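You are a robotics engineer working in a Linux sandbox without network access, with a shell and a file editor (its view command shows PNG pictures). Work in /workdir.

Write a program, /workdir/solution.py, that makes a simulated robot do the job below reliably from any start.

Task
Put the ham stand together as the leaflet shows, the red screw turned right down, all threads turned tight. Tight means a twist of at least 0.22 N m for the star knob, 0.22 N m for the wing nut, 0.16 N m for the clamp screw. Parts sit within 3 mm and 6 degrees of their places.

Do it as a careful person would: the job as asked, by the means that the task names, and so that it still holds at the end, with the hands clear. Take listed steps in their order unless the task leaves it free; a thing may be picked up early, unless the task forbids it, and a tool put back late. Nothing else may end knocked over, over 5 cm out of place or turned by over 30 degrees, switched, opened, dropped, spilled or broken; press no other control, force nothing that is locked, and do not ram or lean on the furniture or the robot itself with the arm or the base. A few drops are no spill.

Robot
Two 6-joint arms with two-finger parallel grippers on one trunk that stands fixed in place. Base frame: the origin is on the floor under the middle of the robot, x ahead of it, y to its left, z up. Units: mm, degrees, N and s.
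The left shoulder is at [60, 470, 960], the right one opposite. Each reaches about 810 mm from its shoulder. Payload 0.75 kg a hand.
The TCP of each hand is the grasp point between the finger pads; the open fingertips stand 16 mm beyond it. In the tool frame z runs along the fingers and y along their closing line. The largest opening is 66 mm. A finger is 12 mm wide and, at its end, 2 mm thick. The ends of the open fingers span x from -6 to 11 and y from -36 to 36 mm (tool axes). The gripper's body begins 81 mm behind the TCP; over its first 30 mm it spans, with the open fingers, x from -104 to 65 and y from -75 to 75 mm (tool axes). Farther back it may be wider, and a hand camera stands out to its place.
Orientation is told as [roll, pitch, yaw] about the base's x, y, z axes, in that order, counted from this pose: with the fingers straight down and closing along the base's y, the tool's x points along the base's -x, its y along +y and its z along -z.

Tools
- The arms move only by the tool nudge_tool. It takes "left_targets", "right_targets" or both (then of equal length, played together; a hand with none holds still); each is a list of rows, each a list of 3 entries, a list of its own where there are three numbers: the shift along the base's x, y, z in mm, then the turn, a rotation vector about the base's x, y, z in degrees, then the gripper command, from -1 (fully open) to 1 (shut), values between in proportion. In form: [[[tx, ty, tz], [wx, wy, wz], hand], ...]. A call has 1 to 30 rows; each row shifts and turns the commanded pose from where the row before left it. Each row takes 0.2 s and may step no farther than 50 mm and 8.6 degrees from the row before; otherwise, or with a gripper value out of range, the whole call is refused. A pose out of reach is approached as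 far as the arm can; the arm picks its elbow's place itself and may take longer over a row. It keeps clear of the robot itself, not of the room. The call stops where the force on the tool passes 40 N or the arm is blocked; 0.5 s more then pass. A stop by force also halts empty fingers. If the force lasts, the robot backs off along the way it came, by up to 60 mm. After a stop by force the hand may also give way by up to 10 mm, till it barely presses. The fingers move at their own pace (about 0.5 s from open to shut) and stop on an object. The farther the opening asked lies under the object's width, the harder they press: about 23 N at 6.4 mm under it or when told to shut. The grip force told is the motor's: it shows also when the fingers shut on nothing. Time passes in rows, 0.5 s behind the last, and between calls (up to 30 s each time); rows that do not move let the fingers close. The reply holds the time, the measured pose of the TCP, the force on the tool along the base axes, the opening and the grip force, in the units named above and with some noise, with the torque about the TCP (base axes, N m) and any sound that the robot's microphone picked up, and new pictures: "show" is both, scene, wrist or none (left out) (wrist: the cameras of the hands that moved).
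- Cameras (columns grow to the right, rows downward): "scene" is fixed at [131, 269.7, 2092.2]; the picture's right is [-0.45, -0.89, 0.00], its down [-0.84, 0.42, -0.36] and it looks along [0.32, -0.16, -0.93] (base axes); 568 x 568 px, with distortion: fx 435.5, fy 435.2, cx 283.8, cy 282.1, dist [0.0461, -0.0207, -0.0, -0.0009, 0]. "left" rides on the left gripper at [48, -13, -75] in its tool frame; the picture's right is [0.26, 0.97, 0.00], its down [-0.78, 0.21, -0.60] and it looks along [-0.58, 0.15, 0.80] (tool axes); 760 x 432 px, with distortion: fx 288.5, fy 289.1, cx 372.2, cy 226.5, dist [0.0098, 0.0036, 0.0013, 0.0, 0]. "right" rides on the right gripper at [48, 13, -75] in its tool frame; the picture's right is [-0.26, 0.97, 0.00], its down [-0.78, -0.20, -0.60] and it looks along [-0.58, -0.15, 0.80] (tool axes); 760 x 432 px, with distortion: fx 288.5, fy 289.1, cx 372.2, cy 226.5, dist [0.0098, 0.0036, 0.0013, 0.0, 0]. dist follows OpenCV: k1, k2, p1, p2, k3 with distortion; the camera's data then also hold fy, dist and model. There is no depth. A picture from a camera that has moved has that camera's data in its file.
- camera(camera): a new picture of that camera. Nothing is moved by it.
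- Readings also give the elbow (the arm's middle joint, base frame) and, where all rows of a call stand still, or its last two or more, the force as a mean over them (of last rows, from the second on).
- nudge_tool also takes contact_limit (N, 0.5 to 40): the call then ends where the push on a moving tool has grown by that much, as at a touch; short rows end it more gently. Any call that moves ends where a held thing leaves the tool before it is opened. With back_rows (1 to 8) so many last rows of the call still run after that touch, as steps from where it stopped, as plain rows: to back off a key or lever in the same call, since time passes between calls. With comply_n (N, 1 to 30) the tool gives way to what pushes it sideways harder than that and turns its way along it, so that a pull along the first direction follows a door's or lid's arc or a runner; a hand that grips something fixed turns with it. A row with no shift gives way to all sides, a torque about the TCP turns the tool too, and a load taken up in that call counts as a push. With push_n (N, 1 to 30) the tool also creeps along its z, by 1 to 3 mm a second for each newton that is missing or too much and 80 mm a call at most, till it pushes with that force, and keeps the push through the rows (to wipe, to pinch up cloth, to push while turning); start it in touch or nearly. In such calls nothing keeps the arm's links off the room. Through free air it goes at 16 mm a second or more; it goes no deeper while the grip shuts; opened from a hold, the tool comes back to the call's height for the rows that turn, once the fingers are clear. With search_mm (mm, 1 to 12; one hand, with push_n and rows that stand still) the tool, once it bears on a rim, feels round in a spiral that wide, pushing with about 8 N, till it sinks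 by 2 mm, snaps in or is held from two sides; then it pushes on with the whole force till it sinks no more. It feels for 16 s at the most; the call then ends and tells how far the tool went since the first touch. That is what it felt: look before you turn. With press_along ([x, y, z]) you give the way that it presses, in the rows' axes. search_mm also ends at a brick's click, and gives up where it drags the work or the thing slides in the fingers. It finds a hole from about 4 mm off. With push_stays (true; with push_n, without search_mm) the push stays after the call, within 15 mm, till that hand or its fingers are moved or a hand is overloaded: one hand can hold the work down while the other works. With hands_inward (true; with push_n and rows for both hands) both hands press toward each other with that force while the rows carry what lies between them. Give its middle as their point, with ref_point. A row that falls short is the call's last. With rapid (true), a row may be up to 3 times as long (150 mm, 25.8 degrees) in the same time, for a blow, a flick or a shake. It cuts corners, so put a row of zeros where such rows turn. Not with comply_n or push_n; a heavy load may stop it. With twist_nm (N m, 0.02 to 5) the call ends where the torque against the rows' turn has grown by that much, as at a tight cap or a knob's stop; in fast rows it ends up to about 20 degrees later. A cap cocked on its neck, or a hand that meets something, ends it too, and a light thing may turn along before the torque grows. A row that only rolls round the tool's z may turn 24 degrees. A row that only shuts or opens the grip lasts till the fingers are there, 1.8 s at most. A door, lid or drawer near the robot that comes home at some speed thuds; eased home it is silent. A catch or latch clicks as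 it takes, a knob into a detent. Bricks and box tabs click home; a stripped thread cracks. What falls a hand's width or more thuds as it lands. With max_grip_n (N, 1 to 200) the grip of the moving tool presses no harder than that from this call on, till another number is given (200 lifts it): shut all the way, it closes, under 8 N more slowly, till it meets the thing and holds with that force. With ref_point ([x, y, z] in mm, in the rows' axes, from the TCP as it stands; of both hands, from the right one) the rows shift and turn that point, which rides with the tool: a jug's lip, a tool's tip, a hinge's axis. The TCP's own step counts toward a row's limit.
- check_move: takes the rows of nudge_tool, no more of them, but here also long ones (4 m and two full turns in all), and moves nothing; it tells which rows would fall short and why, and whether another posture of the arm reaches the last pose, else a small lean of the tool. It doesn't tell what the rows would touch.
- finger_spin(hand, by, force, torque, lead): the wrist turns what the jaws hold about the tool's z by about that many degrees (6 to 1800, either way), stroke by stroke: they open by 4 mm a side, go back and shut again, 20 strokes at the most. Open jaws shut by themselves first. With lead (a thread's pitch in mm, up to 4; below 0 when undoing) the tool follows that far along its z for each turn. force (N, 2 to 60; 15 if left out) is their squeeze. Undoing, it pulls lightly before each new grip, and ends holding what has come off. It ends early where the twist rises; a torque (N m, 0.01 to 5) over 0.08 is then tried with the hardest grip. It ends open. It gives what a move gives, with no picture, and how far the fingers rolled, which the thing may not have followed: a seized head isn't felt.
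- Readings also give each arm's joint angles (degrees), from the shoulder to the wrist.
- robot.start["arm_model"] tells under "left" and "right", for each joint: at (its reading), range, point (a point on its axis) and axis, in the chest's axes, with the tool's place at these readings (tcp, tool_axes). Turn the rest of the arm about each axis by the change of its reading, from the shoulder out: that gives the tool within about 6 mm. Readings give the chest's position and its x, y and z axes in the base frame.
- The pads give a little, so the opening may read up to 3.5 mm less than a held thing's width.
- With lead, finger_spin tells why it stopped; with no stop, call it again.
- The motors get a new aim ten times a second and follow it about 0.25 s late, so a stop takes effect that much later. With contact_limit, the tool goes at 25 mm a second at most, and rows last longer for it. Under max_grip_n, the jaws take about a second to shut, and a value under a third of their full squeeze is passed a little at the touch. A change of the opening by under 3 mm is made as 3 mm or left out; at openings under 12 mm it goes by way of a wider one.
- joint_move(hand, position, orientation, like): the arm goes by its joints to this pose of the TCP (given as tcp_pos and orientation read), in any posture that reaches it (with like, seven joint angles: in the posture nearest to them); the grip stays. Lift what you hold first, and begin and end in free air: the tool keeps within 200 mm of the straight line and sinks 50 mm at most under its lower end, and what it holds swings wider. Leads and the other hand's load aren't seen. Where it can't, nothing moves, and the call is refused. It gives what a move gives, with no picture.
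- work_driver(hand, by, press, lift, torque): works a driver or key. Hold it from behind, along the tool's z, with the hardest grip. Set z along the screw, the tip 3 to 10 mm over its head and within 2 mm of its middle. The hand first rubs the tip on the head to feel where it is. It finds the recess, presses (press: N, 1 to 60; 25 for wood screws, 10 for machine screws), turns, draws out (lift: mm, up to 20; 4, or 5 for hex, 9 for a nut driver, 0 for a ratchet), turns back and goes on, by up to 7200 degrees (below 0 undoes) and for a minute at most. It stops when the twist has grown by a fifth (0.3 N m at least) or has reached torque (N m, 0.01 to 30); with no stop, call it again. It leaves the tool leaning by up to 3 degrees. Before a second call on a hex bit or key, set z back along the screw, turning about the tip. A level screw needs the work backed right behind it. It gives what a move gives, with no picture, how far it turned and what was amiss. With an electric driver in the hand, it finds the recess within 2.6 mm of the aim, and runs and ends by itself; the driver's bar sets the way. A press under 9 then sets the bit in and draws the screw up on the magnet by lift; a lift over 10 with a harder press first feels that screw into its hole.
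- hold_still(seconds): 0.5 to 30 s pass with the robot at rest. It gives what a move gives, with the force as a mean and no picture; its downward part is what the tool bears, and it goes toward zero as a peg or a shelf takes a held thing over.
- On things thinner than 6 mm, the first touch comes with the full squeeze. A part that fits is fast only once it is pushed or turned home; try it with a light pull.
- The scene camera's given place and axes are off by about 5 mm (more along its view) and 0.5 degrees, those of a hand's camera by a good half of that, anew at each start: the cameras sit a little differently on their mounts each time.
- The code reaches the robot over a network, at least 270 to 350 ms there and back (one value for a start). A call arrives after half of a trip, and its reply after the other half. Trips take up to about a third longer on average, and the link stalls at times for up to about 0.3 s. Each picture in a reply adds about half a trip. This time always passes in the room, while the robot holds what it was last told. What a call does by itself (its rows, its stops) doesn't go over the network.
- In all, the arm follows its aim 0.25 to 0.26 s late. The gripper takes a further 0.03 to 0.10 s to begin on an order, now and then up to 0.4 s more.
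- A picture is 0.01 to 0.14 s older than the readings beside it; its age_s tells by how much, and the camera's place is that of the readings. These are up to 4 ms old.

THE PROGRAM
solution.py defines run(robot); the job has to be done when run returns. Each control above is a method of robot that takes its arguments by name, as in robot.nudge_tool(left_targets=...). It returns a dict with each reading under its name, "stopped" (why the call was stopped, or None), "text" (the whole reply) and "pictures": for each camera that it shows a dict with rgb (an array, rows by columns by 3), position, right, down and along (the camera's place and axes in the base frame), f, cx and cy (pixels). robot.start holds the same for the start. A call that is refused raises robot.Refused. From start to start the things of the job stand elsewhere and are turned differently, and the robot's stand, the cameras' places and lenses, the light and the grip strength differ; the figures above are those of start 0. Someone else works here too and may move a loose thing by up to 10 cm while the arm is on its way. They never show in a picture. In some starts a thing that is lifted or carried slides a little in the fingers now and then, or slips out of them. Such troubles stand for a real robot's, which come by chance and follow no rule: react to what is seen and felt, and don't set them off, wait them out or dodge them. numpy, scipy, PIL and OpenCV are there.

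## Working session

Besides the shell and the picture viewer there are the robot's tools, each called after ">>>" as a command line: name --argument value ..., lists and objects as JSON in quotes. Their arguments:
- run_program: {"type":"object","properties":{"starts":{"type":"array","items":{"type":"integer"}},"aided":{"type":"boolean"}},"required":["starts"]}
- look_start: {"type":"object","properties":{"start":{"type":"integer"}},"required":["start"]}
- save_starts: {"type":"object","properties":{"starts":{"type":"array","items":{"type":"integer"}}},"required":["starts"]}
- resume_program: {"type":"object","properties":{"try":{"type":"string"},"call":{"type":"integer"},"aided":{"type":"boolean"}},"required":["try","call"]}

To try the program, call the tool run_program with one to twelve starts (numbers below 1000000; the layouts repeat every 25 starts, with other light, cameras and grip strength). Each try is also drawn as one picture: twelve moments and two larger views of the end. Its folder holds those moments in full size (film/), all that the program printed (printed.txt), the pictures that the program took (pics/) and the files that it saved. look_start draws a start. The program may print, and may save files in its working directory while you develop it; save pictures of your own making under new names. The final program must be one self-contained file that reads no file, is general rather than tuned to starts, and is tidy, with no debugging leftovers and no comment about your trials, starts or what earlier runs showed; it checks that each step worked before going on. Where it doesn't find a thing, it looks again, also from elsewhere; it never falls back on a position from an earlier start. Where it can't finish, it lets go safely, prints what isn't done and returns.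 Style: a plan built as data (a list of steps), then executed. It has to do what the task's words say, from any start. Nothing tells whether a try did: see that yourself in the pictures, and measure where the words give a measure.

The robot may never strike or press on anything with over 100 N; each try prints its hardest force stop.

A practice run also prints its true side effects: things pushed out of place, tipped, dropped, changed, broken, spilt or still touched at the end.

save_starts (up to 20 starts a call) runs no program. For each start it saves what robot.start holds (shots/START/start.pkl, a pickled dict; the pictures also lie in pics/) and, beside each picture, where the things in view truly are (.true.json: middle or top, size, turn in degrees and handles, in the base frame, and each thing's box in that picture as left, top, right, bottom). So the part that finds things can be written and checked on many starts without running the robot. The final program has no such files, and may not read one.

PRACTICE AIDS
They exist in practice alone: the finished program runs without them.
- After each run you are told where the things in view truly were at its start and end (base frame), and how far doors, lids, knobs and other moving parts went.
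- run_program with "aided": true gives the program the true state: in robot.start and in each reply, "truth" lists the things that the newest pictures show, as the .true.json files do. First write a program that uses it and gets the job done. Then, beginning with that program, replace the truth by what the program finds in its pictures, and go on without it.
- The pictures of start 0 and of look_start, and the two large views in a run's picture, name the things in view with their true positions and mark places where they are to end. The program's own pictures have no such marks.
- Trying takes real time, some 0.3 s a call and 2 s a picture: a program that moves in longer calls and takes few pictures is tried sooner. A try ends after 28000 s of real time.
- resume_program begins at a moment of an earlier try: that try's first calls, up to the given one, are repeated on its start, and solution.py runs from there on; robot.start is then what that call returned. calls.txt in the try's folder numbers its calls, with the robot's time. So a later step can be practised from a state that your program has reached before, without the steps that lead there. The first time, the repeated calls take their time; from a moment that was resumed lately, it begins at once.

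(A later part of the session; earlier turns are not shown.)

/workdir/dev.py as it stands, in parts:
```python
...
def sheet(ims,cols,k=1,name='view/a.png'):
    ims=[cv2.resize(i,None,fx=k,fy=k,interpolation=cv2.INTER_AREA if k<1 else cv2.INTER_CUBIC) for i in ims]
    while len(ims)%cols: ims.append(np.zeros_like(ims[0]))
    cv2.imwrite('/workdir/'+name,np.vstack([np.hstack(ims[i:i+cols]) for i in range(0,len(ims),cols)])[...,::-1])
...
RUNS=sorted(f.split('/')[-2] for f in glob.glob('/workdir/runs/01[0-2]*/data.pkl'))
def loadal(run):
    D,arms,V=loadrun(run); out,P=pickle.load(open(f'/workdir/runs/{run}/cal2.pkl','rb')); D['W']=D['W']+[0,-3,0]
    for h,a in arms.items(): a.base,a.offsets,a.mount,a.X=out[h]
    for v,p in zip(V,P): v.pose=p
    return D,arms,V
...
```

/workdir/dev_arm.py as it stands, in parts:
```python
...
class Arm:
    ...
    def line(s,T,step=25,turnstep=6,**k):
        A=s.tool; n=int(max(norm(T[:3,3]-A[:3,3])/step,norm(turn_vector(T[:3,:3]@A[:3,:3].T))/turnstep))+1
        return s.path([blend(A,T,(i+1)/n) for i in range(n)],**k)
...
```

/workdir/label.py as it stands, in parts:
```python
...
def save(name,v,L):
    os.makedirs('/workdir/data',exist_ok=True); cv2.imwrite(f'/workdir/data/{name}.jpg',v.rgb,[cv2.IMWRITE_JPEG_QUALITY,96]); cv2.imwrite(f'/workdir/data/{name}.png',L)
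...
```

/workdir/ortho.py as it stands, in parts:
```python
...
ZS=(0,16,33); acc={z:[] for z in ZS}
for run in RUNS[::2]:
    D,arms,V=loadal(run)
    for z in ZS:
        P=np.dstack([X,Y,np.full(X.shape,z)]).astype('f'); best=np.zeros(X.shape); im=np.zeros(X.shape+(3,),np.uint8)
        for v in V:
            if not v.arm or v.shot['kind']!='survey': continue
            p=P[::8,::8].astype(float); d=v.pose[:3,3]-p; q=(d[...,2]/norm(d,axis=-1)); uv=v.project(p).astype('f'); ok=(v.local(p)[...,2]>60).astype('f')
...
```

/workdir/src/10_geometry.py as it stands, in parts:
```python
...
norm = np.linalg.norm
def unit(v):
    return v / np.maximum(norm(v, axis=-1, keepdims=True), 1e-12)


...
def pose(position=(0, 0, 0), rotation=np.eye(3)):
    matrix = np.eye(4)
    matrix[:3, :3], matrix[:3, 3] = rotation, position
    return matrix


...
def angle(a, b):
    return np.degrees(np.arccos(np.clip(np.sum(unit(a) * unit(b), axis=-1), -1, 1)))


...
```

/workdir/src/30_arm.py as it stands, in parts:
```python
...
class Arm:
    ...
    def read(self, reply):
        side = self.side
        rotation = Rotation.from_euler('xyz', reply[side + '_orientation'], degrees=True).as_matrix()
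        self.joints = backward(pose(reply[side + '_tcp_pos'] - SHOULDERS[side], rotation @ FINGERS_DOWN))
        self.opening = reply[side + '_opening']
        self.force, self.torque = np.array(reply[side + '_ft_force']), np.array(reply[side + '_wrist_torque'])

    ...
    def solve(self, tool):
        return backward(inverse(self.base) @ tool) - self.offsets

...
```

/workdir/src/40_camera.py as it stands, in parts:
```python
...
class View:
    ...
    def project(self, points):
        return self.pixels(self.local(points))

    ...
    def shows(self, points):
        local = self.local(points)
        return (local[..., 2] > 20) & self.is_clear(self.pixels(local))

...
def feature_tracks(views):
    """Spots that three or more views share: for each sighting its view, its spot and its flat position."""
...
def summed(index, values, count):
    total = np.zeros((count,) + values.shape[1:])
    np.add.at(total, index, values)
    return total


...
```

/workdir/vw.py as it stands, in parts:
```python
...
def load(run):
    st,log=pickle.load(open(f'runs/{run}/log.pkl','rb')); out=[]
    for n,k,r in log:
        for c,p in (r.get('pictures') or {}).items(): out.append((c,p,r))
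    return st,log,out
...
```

View /workdir/view/a.png

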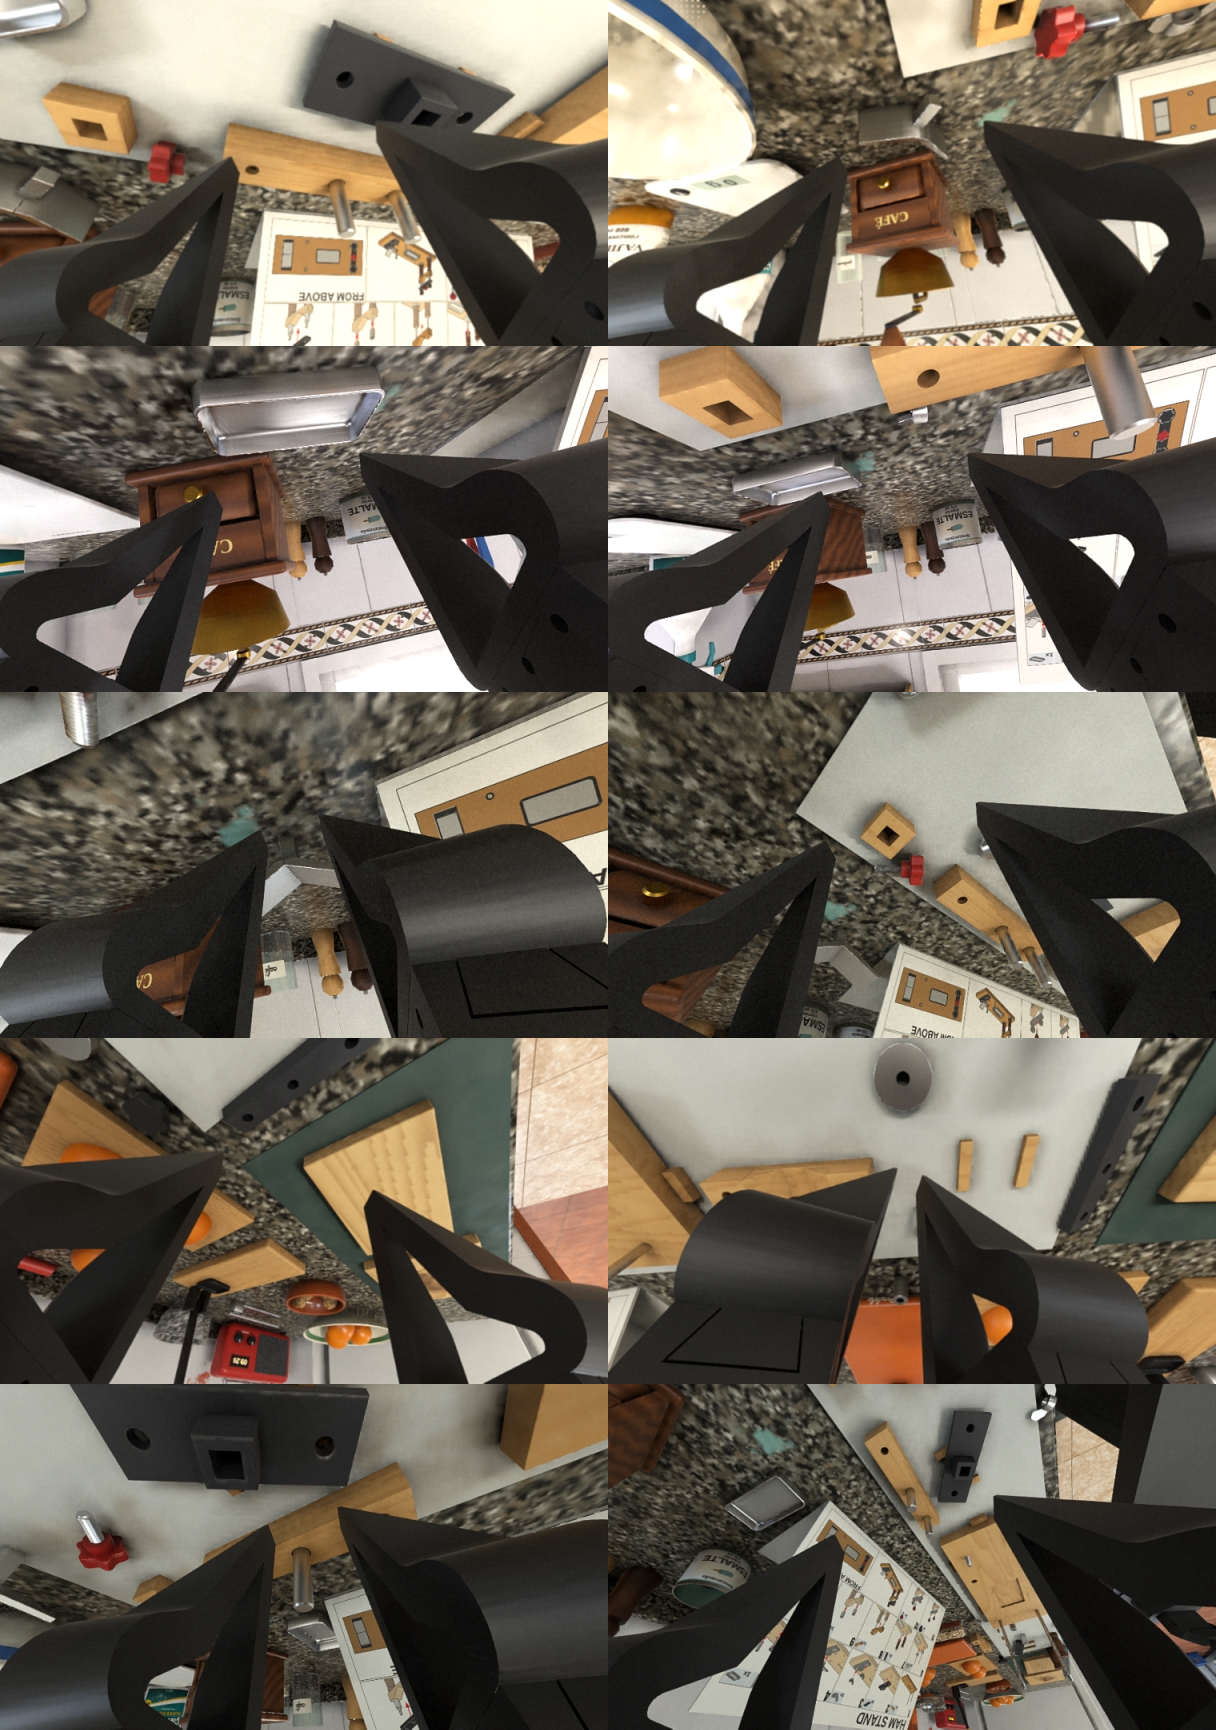

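```bash
cd /workdir; cat train.py label.py export.py; cat train1.log; cat > t1.py <<'E'
from dev import *
o=[]
for run in RUNS:
    P=pickle.load(open(f'runs/{run}/parts1.pkl','rb'))
    o+=['%d/%d'%(np.degrees(np.arcsin(p['pose'][2,0])),np.degrees(np.arcsin(p['pose'][2,2]))) for p in P if p['kind']=='nut']
print(*o)
E
OPENBLAS_NUM_THREADS=1 python t1.py
```

```text
# usage: train.py OUT STEPS LR [INIT] ; data/*.jpg (RGB order) + *.png labels
import os,sys; os.environ['OPENBLAS_NUM_THREADS']='1'
import numpy as np,cv2,glob,pickle,time
from scipy.linalg.blas import sgemm
cv2.setNumThreads(1); F=np.float32
E=lambda k,d:type(d)(os.environ.get(k,d))
CH=eval(E('CH','(24,48,64,80,80)')); MIX=np.array([[.55,4,-2.5],[.55,-4,-2.5],[.55,0,5]],F)
EQ=E('EQ',4)
def expand(W,kind):
    """W: (k,k,in,out/EQ) -> matrix (k*k*in, out); kinds: first (plain input), mid, head (plain output)"""
    if kind=='bias': return np.tile(W,EQ)
    if kind=='hb': return W
    if kind=='head': return np.tile(W[0,0],(EQ,1))
    f=np.concatenate([np.rot90(W if kind=='first' else np.roll(W,r*W.shape[2]//EQ,2),r) for r in range(EQ)],3)
    if kind=='first': f=f.reshape(3,2,3,2,4,-1).transpose(0,2,1,3,4,5)
    return f.reshape(-1,f.shape[-1])
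def spec():
    S=[('first',6,4,CH[0],1)]
    blk=lambda c:[('mid',3,c,c,1),('mid',1,c,c,.3)]
    for a,b in zip(CH,CH[1:]): S+=[('mid',1,a,b,.7)]+blk(b)
    S+=blk(CH[-1])
    for l in range(len(CH)-2,-1,-1): S+=[('mid',1,CH[l+1],CH[l],.4)]+blk(CH[l])+([('head',1,CH[l],17,.1)] if l<3 else [])
    return S
SPEC=spec()
def init(rng):
    P=[]
    for kind,k,i,o,g in SPEC:
        sh=(k,k,i//EQ,o) if kind=='head' else (k,k,i,o//EQ); P+=[rng.normal(0,g*(2/i/k/k)**.5,sh).astype(F),np.zeros(sh[3],F)]
    P[-1][0]=3; P[-1][16]=-3
    return P
IDX=None
def full(P):
    global IDX
    if IDX is None:
        ar=lambda p:np.arange(p.size).reshape(p.shape); IDX=[(expand(ar(P[2*j]),s[0]),expand(ar(P[2*j+1]),'hb' if s[0]=='head' else 'bias')) for j,s in enumerate(SPEC)]
    return [np.vstack([P[2*j].ravel()[a],P[2*j+1][b]]) for j,(a,b) in enumerate(IDX)]
def gather(G,P):
    out=[]
    for j,(a,b) in enumerate(IDX): out+=[np.bincount(a.ravel(),G[j][:-1].ravel()).reshape(P[2*j].shape).astype(F),np.bincount(b,G[j][-1]).astype(F)]
    return out
def up(x): return cv2.resize(x,None,fx=2,fy=2,interpolation=cv2.INTER_LINEAR)
K4=np.array([.25,.75,.75,.25],F)
def upT(g): return np.ascontiguousarray(cv2.sepFilter2D(g,-1,K4,K4,anchor=(1,1),borderType=cv2.BORDER_REPLICATE)[::2,::2])
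def s2d(x): h,w,c=x.shape; return x.reshape(h//2,2,w//2,2*c).transpose(0,2,1,3).reshape(h//2,w//2,4*c)
def d2s(x): h,w,c=x.shape; return x.reshape(h,w,2,c//2).transpose(0,2,1,3).reshape(2*h,2*w,c//4)
def padded(x):
    h,w,c=x.shape; p=np.zeros((h+3,w+2,c),F); p[1:h+1,1:w+1]=x; return p.reshape(-1,c)
def corr(p,Ws,h,w,bias):
    n=h*(w+2); y=np.empty((n,Ws[0].shape[1]),F); y[:]=bias
    for a in range(0,n,1500):
        b=min(n,a+1500)
        for k in range(9): o=k//3*(w+2)+k%3; sgemm(1.,Ws[k].T,p[a+o:b+o].T,1.,y[a:b].T,overwrite_c=1)
    return y.reshape(h,w+2,-1)[:,:w]
def conv(x,W):
    h,w,c=x.shape; p=padded(x); Ws=W[:-1].reshape(9,c,-1); y=np.maximum(corr(p,Ws,h,w,W[-1]),0)
    def back(g,G,need=True):
        g=g*(y>0); q=padded(g); n=h*(w+2); gq=q[w+3:w+3+n]; Gs=G[:-1].reshape(9,c,-1)
        for a in range(0,n,1000):
            b=min(n,a+1000)
            for k in range(9): o=k//3*(w+2)+k%3; Gs[k]+=p[a+o:b+o].T@gq[a:b]
        G[-1]+=np.ones(n,F)@gq
        if need: return corr(q,np.ascontiguousarray(Ws[::-1].transpose(0,2,1)),h,w,0)
    return y,back
def lin(x,W,relu=False):
    h,w,c=x.shape; f=x.reshape(-1,c); y=f@W[:-1]+W[-1]
    if relu: np.maximum(y,0,out=y)
    def back(g,G):
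        g=g.reshape(h*w,-1)
        if relu: g=g*(y>0)
        G[:-1]+=f.T@g; G[-1]+=np.ones(len(g),F)@g; return (g@W[:-1].T).reshape(h,w,c)
    return y.reshape(h,w,-1),back
def nconv(x,W):
    c=x.shape[2]; r=1/np.sqrt(np.einsum('ijk,ijk->ij',x,x)[...,None]/F(c)+F(.1)); u=x*r; y,b=conv(u,W)
    def back(g,G): g=b(g,G); return (g-u*(np.einsum('ijk,ijk->ij',g,u)[...,None]/F(c)))*r
    return y,back
NORM=E('NORM',1)
def net(x,P):
    B=[]; it=iter(P); M=[]
    def do(f,x,*a): y,b=f(x,next(it),*a); B.append(b); return y
    block=lambda x:x+do(lin,do(nconv if NORM else conv,x))
    x=do(conv,s2d(x)); S=[]
    for _ in CH[1:]:
        S.append(x); m=np.maximum(np.maximum(x[::2,::2],x[1::2,::2]),np.maximum(x[::2,1::2],x[1::2,1::2])); M.append((x,m)); x=block(do(lin,m))
    x=block(x); y=None
    for l in range(len(S)-1,-1,-1):
        x=block(S[l]+up(do(lin,x)))
        if l<3: y=do(lin,x)+(0 if y is None else up(y))
    def back(gy,G):
        Z=list(zip(B,G))
        def un(g,*a): b,Gi=Z.pop(); return b(g,Gi,*a)
        K=[]; g=0
        for l in range(len(S)):
            if l<3: g=g+un(gy); gy=upT(gy)
            g=g+un(un(g)); K.append(g); g=un(upT(g))
        g=g+un(un(g))
        for _ in S:
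            g=un(g+un(un(g))); x,m=M.pop(); k=K.pop(); h,w,c=m.shape
            g=k+((x.reshape(h,2,w,2,c)==m[:,None,:,None])*g[:,None,:,None]).reshape(x.shape)
        un(g,False)
    return y,back
def prep(rgb,mask):
    x=cv2.log((rgb.astype(F)+12)/100)@MIX if E('LOG',1) else rgb.astype(F)/64-1.5
    return np.dstack([x*(mask==0)[...,None],mask.astype(F)])
class Data:
    def __init__(s,files,rng):
        s.rng=rng; s.I=[np.fromfile(f,np.uint8) for f in files]; s.L=[np.fromfile(f[:-3]+'png',np.uint8) for f in files]; s.spots=[[] for _ in range(17)]; s.sprites=[[] for _ in range(13)]
        for i,f in enumerate(files):
            L=cv2.imdecode(s.L[i],0); C=np.where(L<64,L&15,99); im=None; boost=1 if '_start' in f and f.split('/')[-1][:3]<='012' else 2
            for k in range(17):
                y,x=np.nonzero(C[::2,::2]==k if k<16 else (L[::2,::2]&(16+64+128))==16)
                if len(y)<6: continue
                for j in rng.integers(len(y),size=boost*int(np.clip(len(y)**.5/6,1,8))): s.spots[k].append((i,2*x[j],2*y[j]))
                if 0<k<13 and len(y)>150:
                    n,cc,st,_=cv2.connectedComponentsWithStats((C==k).astype(np.uint8))
                    for c in range(1,n):
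                        x0,y0,w,h,ar=st[c]
                        if ar<600 or x0<4 or y0<4 or x0+w>756 or y0+h>428: continue
                        win=np.s_[y0-3:y0+h+3,x0-3:x0+w+3]; m=(cc[win]==c).astype(np.uint8); ring=cv2.dilate(m,np.ones((3,3)))>m
                        if np.mean((C[win][ring]!=0)&(C[win][ring]<13)|(C[win][ring]==99))>.12: continue
                        if im is None: im=cv2.imdecode(s.I[i],1)
                        s.sprites[k].append((im[win].copy(),L[win]*m))
        if E('VERB',0): print('spots',[len(a) for a in s.spots],'sprites',[len(a) for a in s.sprites],flush=True)
        p=np.ones(17); p[0]=5; p[9]=2.5; p[14]=2; p[15]=.5; p[16]=1.5; s.p=p/p.sum()
    def sample(s,N=E('N',160),plain=False):
        r=s.rng; k=r.choice(17,p=s.p); i,x,y=s.spots[k][r.integers(len(s.spots[k]))]; im=cv2.imdecode(s.I[i],1); L=cv2.imdecode(s.L[i],0)
        def aff(x,y,sc,to,an):
            M=cv2.getRotationMatrix2D((float(x),float(y)),an,sc); M[:,2]+=to-np.array([x,y])
            if r.random()<.5: M[0]*=-1; M[0,2]+=2*to[0]
            return M
        sc=np.exp(r.normal(.05,.2)) if r.random()<.85 else r.uniform(1.3,2.5); M=aff(x,y,sc,r.uniform(N/5,N*.8,2),r.uniform(0,360) if r.random()<.6 else r.normal(0,10))
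        im=cv2.warpAffine(im,M,(N,N),flags=cv2.INTER_CUBIC,borderMode=cv2.BORDER_REPLICATE).astype(F); L=cv2.warpAffine(L,M,(N,N),flags=cv2.INTER_NEAREST,borderValue=128)
        g0=im[L<128].mean()/110 if (L<128).any() else 1
        for _ in range(0 if plain else r.choice([0,0,0,0,1,1,2])):
            k=r.integers(1,13); a,b=s.sprites[k][r.integers(len(s.sprites[k]))]; sc=np.exp(r.uniform(-.3,.6)); sc=min(sc,200/max(b.shape)); M=aff(b.shape[1]/2,b.shape[0]/2,sc,r.uniform(20,N-20,2),r.uniform(0,360))
            a=cv2.warpAffine(a,M,(N,N),flags=cv2.INTER_CUBIC,borderMode=cv2.BORDER_REPLICATE).astype(F)*F(g0**.5*r.uniform(.75,1.2)); al=cv2.warpAffine((b>0).astype(F),M,(N,N))
            if sc>1.2: al=np.clip((cv2.GaussianBlur(al,(0,0),.45*sc)-.5)*sc*1.2+.5,0,1)
            b=k+16*(cv2.warpAffine(((b&16)>0).astype(F),M,(N,N))>.5); m=(al>.5)&(L<128); L[m]=b[m]; im+=(a-im)*cv2.GaussianBlur(al,(0,0),.6)[...,None]
        if r.random()<.12 and not plain:
            for _ in range(r.integers(1,3)): c=r.uniform(30,N-30,2); an=r.uniform(0,7); cv2.fillConvexPoly(L,np.array([c]+[c+400*np.array([np.cos(an+d),np.sin(an+d)]) for d in(0,r.uniform(.4,1.2))]).astype(np.int32),128)
        gain=cv2.resize(np.exp(r.normal(0,.08,(3,3))).astype(F),(N,N),interpolation=cv2.INTER_CUBIC)[...,None]*np.exp(r.normal(0,.02,3)+r.normal(0,.15)).astype(F)
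        im=cv2.pow(np.maximum(im,0)/128,float(np.exp(r.normal(0,.1))))*128*gain
        if r.random()<.3: im=cv2.GaussianBlur(im,(0,0),r.uniform(.4,1.1))
        if r.random()<.5: im+=r.standard_normal((N,N,1),F)*F(r.uniform(0,5))
        return np.clip(im,0,255),L
def lossgrad(y,L):
    h,w,_=y.shape; Q=s2d(L[...,None]).reshape(-1,4); y=y.reshape(-1,17); n=len(y); ok=(Q<64).all(1); C=Q&15; T=np.zeros((n,17),F); ar=np.arange(n)
    for j in range(4): T[ar,C[:,j]]+=.25
    T[:,16]=((Q&16)>0).mean(1); small=((C>0)&(C!=13)&(C!=15)).any(1); lab=(L&31)[::2,::2]*((L&15)!=15)[::2,::2]
    edge=cv2.morphologyEx(lab,cv2.MORPH_GRADIENT,np.ones((3,3),np.uint8)).ravel()>0
    wt=(ok*(1+1.5*small+2.5*edge)).astype(F)/n; z=np.ascontiguousarray(y[:,:16].T); z-=z.max(0); e=np.exp(z); S=e.sum(0); g=np.empty((n,17),F); g[:,:16]=(e/S).T
    g[:,16]=p=1/(1+np.exp(-np.clip(y[:,16],-30,30))); l=wt@(np.log(S)-np.einsum('ij,ji->i',T[:,:16],z)); l2=-wt@np.log(np.maximum(1-abs(p-T[:,16]),1e-6))
    g-=T; g*=wt[:,None]; g[:,16]*=1.5; return np.array([l,l2]),g.reshape(h,w,17)
def ortho(M):
    X=M.T if M.shape[0]>M.shape[1] else M; X=X/(np.linalg.norm(X)+1e-9)
    for _ in range(5): A=X@X.T; X=3.4445*X+(-4.775*A+2.0315*A@A)@X
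    return X.T if M.shape[0]>M.shape[1] else X
def quant(W,step):
    s=max(np.sqrt((W**2).mean())*step*(1 if W.size>3000 else .5 if W.size>1000 else .2 if W.ndim>1 else .1),abs(W).max()/127,1e-6); return (np.round(W/s)*s).astype(F),s
if __name__=='__main__':
    import multiprocessing as mp
    out,steps,lr0=sys.argv[1],int(sys.argv[2]),float(sys.argv[3]); rng=np.random.default_rng(int(time.time())); P=pickle.load(open(sys.argv[4],'rb')) if len(sys.argv)>4 else init(rng)
    files=sorted(glob.glob('/workdir/data/*.jpg')); hold=E('HOLD','start27,start40').split(','); D=Data([f for f in files if not any(h in f for h in hold)],rng); QS=E('Q',0.); EV=E('EV',500); NB=E('NB',12)
    DV=Data([f for f in files if any(h in f for h in hold)] or files[::20],np.random.default_rng(0)); VAL=[DV.sample(256,True) for _ in range(150)]; VAL=[(a.astype(np.uint8),b) for a,b in VAL]; del DV
    def grads(Pq,n):
        U=full(Pq); G=[0*u for u in U]; L=0
        for _ in range(n): im,lab=D.sample(); y,back=net(prep(im,lab>=128),U); l,g=lossgrad(y,lab); back(g,G); L+=l/NB
        return gather(G,Pq),L
    def worker(c):
        D.rng=np.random.default_rng(os.getpid())
        while True: c.send(grads(c.recv(),NB//2))
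    two=E('TWO',0)
    if two: c1,c2=mp.Pipe(); mp.Process(target=worker,args=(c2,),daemon=True).start()
    M=[0*p for p in P]; V=[0*p for p in P]; acc=np.zeros(2); t0=time.time(); gn=1; print('params',sum(p.size for p in P),flush=True)
    for t in range(1,steps+1):
        Pq=[quant(p,QS)[0] for p in P] if QS else P
        if two: c1.send(Pq); G,l=grads(Pq,NB//2); G2,l2=c1.recv(); G=[a+b for a,b in zip(G,G2)]; l=l+l2
        else: G,l=grads(Pq,NB)
        acc+=l; lr=lr0*min(1,t/100)*min(1,1.4*(1-t/steps)+.01); n=sum((g**2).sum() for g in G)**.5; gn=.98*gn+.02*min(n,3*gn) if t>1 else n; c=min(1,2*gn/n)
        for i,(p,g,m,v) in enumerate(zip(P,G,M,V)):
            g*=c; m*=.92; m+=.08*g; v*=.99; v+=.01*g*g; u=m/(np.sqrt(v/(1-.99**t))+1e-9)
            if p.ndim>1:
                if SPEC[i//2][0]!='head': z=(.92*m+.08*g).reshape(-1,p.shape[3]); u=(ortho(z)*(.25*max(z.shape)**.5)).reshape(p.shape)
                p*=1-lr*E('WD',.05)
            p-=F(lr)*u
        if t%EV==0: U=full(Pq); print(t,(acc/EV).round(4),np.mean([lossgrad(net(prep(a,b>=128),U)[0],b)[0] for a,b in VAL],0).round(4),int(time.time()-t0),flush=True); acc[:]=0; pickle.dump(P,open(out,'wb'))
    pickle.dump(P,open(out,'wb'))
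from dev import *
KINDS=['']+list(PARTS)+['board','post','leaflet']
FENCE=Shape(FITTINGS[-3:]); BLOCK=[(Shape([p]),np.eye(4)) for p in WORKPLACE+FITTINGS[:-3]]; VAGUE=[(Shape([p]),np.eye(4)) for p in CLUTTER[2:]]
def cast(v,R,sh,T):
    """depth image of a shape, in its bounding window"""
    d=np.full(R.shape[:2],np.inf,'f'); back=inverse(T); eye=apply(back,v.pose[:3,3])
    for piece,pl in zip(sh.pieces,sh.planes):
        loc=v.local(apply(T,piece))
        if loc[:,2].max()<5: continue
        x0,y0,x1,y1=0,0,*v.size
        if loc[:,2].min()>5: u=v.pixels(loc); m=3+np.ptp(u,axis=0).max()*.02; x0,y0=np.clip(u.min(0)-m,0,v.size).astype(int); x1,y1=np.clip(u.max(0)+m,0,v.size).astype(int)
        if x1<=x0 or y1<=y0: continue
        r=(R[y0:y1,x0:x1].reshape(-1,3)@back[:3,:3].T.astype('f')).T; en=np.zeros(r.shape[1],'f'); lv=np.full(r.shape[1],np.inf,'f')
        for p in pl.astype('f'):
            s=p[:3]@r; h=np.float32(p[:3]@eye+p[3])
            with np.errstate(all='ignore'): t=-h/s
            if h>0: en=np.maximum(en,np.where(s<0,t,np.inf))
            else: lv=np.minimum(lv,np.where(s>0,t,np.inf))
        np.minimum(d[y0:y1,x0:x1],np.where(en<lv,en,np.inf).reshape(y1-y0,x1-x0),out=d[y0:y1,x0:x1])
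    return d
def render(v,things,unsure=(),lost=None):
    """label image: class | 16*hole ; 64 = ignore ; 128 = finger.  things: (kind, shape, pose)"""
    gy,gx=np.mgrid[:v.size[1],:v.size[0]]; R=v.rays(np.c_[gx.ravel(),gy.ravel()]).reshape(gx.shape+(3,)).astype('f')
    depth=np.full(gx.shape,np.inf,'f'); L=np.zeros(gx.shape,np.uint8); eye=v.pose[:3,3]
    for sh,T in BLOCK: depth=np.minimum(depth,cast(v,R,sh,T)+1.5)
    for k,sh,T in list(things)+[('board',BOARD,np.eye(4)),('board',FENCE,np.eye(4)),('post',POSTS,np.eye(4))]:
        d=cast(v,R,sh,T); m=d<depth
        if not m.any(): continue
        depth[m]=d[m]; L[m]=KINDS.index(k); back=inverse(T); e=apply(back,eye)
        if sh.mouths:
            ii=np.nonzero(m); X=e+(R[ii]@back[:3,:3].T)*d[ii][:,None]
            for rim,f in sh.mouths:
                if (e-rim.mean(0))@f<=0: continue
                c=np.nonzero((abs(X[:,2]-rim[0,2])<.05)&(X[:,:2]>rim.min(0)[:2]).all(1)&(X[:,:2]<rim.max(0)[:2]).all(1))[0]
                if len(rim)>4: c=c[norm(X[c,:2]-rim.mean(0)[:2],axis=1)<np.ptp(rim[:,0])/2]
                L[ii[0][c],ii[1][c]]|=16
    for sh,T in VAGUE: L[(cast(v,R,sh,T)<depth-12)&(L>0)&(L!=15)]|=64
    for sh,T in unsure: L[(cast(v,R,sh,T)<depth+1)&(L!=15)]|=64
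    if lost is not None:
        G=eye+R*((15-eye[2])/np.minimum(R[...,2:],-1e-6)); L[(L==0)&(G[...,:2]>lost[0]).all(-1)&(G[...,:2]<lost[1]).all(-1)]|=64
    L[v.covered>0]=128
    return L
COL=np.array([(0,0,0),(0,255,255),(255,128,0),(128,255,128),(255,255,0),(0,128,255),(255,0,255),(255,0,0),(0,255,0),(255,255,255),(128,0,255),(0,128,128),(255,128,128),(128,96,0),(128,200,255),(90,90,60)],np.uint8)
def show(rgb,L):
    c=COL[L&15].copy(); c[(L&16)>0]//=3; c[(L&64)>0]=(70,0,0); c[L==128]=(0,0,90); return cv2.addWeighted(rgb,.5,c,.6,0)
def save(name,v,L):
    os.makedirs('/workdir/data',exist_ok=True); cv2.imwrite(f'/workdir/data/{name}.jpg',v.rgb,[cv2.IMWRITE_JPEG_QUALITY,96]); cv2.imwrite(f'/workdir/data/{name}.png',L)
if __name__=='__main__':
    ims=[]
    for run in RUNS[int(sys.argv[1])::2]:
        D,arms,V=loadal(run); P=pickle.load(open(f'runs/{run}/parts1.pkl','rb')); TL=pickle.load(open(f'runs/{run}/leaf2.pkl','rb'))
        n={k:sum(p['kind']==k for p in P) for k in PARTS}; moved={'36':'knob','38':'yoke'}.get(run[-2:])
        th=[(p['kind'],PARTS[p['kind']],p['pose']) for p in P]+[('leaflet',LEAFLET,TL)]
        un=[(Shape([LEAFLET_STAND]),TL)]+[(Shape([box(*zip(sh.low-3,sh.high+3))]),T) for k,sh,T in th if k==moved]
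        for i,v in enumerate(V):
            if not v.arm: continue
            L=render(v,th,un,((-150,-660),(280,-50)) if n['screw']<1 or n['nut']<2 else None); save(f'{run}_{i:03d}',v,L)
            if i%9==5 and len(ims)<12: ims.append(show(v.rgb,L))
    if sys.argv[1]=='0': sheet(ims,3,.66)
import sys,pickle,lzma,base64,textwrap,numpy as np
from train import quant
P=pickle.load(open(sys.argv[1],'rb')); step=float(sys.argv[2]); b=b''
for W in P:
    Q,s=quant(W,step); b+=np.float32([*(1,1,1,*W.shape)[-4:],s]).tobytes()+np.round(Q/s).astype(np.int8).tobytes()
z=lzma.compress(b,filters=[dict(id=lzma.FILTER_LZMA2,preset=9|lzma.PRESET_EXTREME,lc=0,lp=0,pb=0)]); t=base64.b85encode(z).decode()
open('/workdir/src/99_weights.py','w').write('\n\n# The U-net\'s weights: 8-bit matrices, packed with LZMA and written in base 85.\nWEIGHTS = """\n'+'\n'.join(t[i:i+120] for i in range(0,len(t),120))+'\n"""\n'); print(len(b),len(t))
params 107217
2000 [1.1855 0.0708] [0.4678 0.0297] 379
4000 [0.8613 0.0467] [0.4155 0.0238] 731
6000 [0.7773 0.0425] [0.3448 0.024 ] 1067
0/2 -17/0 -2/11 18/0 -16/1 0/-28 17/0 17/2 -1/2 0/-29 -16/2 1/0 0/0 17/0 0/2 0/0 0/3 -18/0 0/0 -16/2 17/6 -16/0 -21/1 -16/2 18/0 0/2 5/9 -19/0 0/89 -21/1 -1/0 0/2 0/0 0/0 0/0 0/-36 20/0 0/1 -16/1 0/0 0/-1 -20/2 -16/0 -15/0 0/2 18/1 0/0 -15/0
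```

```bash
cd /workdir; cat > t2.py <<'E'
from dev import *
X=[]
for run in RUNS:
    out,P=pickle.load(open(f'/workdir/runs/{run}/cal2.pkl','rb')); X+=[out[h][3] for h in out]
X=np.vstack(X); print(len(X)); np.save('cloud.npy',X)
D,arms,V=loadal(RUNS[3]); k=1
gx,gy=np.mgrid[560:-200:-1,880:-880:-1].astype(float); G=np.dstack([gx,gy,0*gx]); acc=[]
for v in V:
    if not v.arm: continue
    uv=v.project(G).astype('f'); ok=v.shows(G); d=v.pose[:3,3]-G; w=ok*(d[...,2]/norm(d,axis=2))**8/norm(d,axis=2)
    if not acc: acc=[np.zeros(G.shape,np.uint8),np.zeros(gx.shape)]
    m=w>acc[1]; acc[0][m]=cv2.remap(v.rgb,uv[...,0],uv[...,1],cv2.INTER_LINEAR)[m]; acc[1][m]=w[m]
a=acc[0]; b=a//3
for p in X[np.argsort(X[:,2])]:
    if p[2]>10: c=cv2.applyColorMap(np.uint8([[min(255,p[2]*1.3)]]),cv2.COLORMAP_JET)[0,0][::-1]; cv2.circle(b,(int(880-p[1]),int(560-p[0])),1,tuple(int(x) for x in c),-1)
for im in (a,b):
    for s in CLUTTER+FITTINGS: cv2.polylines(im,[cv2.convexHull(np.c_[880-s[:,1],560-s[:,0]].astype(np.int32))],True,(255,255,255),1)
    for y in range(-800,801,100): cv2.putText(im,str(y),(880-y-15,12),0,.45,(255,255,0)); cv2.line(im,(880-y,15),(880-y,30),(255,255,0))
    for x in range(-100,501,100): cv2.putText(im,str(x),(0,560-x),0,.45,(255,255,0)); cv2.line(im,(30,560-x),(50,560-x),(255,255,0))
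sheet([a,b],1)
E
rm -f view/*.png; OPENBLAS_NUM_THREADS=1 python t2.py
```

```text
50Traceback (most recent call last):
  File "/workdir/t2.py", line 14, in <module>
    for p in X[np.argsort(X[:,2])]:
                          ~^^^^^
IndexError: index 2 is out of bounds for axis 1 with size 1
```

View /workdir/view/a.png

```text
The path /workdir/view/a.png does not exist. Please provide a valid path.
```

```bash
cd /workdir; python - <<'E'
s=open('t2.py').read()
s=s.replace("""for run in RUNS:
    out,P=pickle.load(open(f'/workdir/runs/{run}/cal2.pkl','rb')); X+=[out[h][3] for h in out]""","""for run in RUNS[::2]:
    D,arms,V=loadal(run)
    for a in arms.values():
        vs=[v for v in V if v.arm is a]; seen,spot,flat=feature_tracks(vs); n=spot.max()+1; P=np.array([v.pose for v in vs])[seen]
        ray=unit(np.einsum('nij,nj->ni',P[:,:3,:3],np.c_[flat,np.ones(len(flat))])); A=np.eye(3)-ray[:,:,None]*ray[:,None]; Fm=summed(spot,A,n)+1e-9*np.eye(3)
        p=np.linalg.solve(Fm,summed(spot,A@P[:,:3,3:],n))[...,0]; e=angle(ray,p[spot]-P[:,:3,3]); X.append(p[(summed(spot,e>.3,n)==0)&(np.linalg.eigvalsh(Fm)[:,0]>.02)])""")
open('t2.py','w').write(s)
E
rm -f view/*.png; OPENBLAS_NUM_THREADS=1 python t2.py
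```

```text
38356
```

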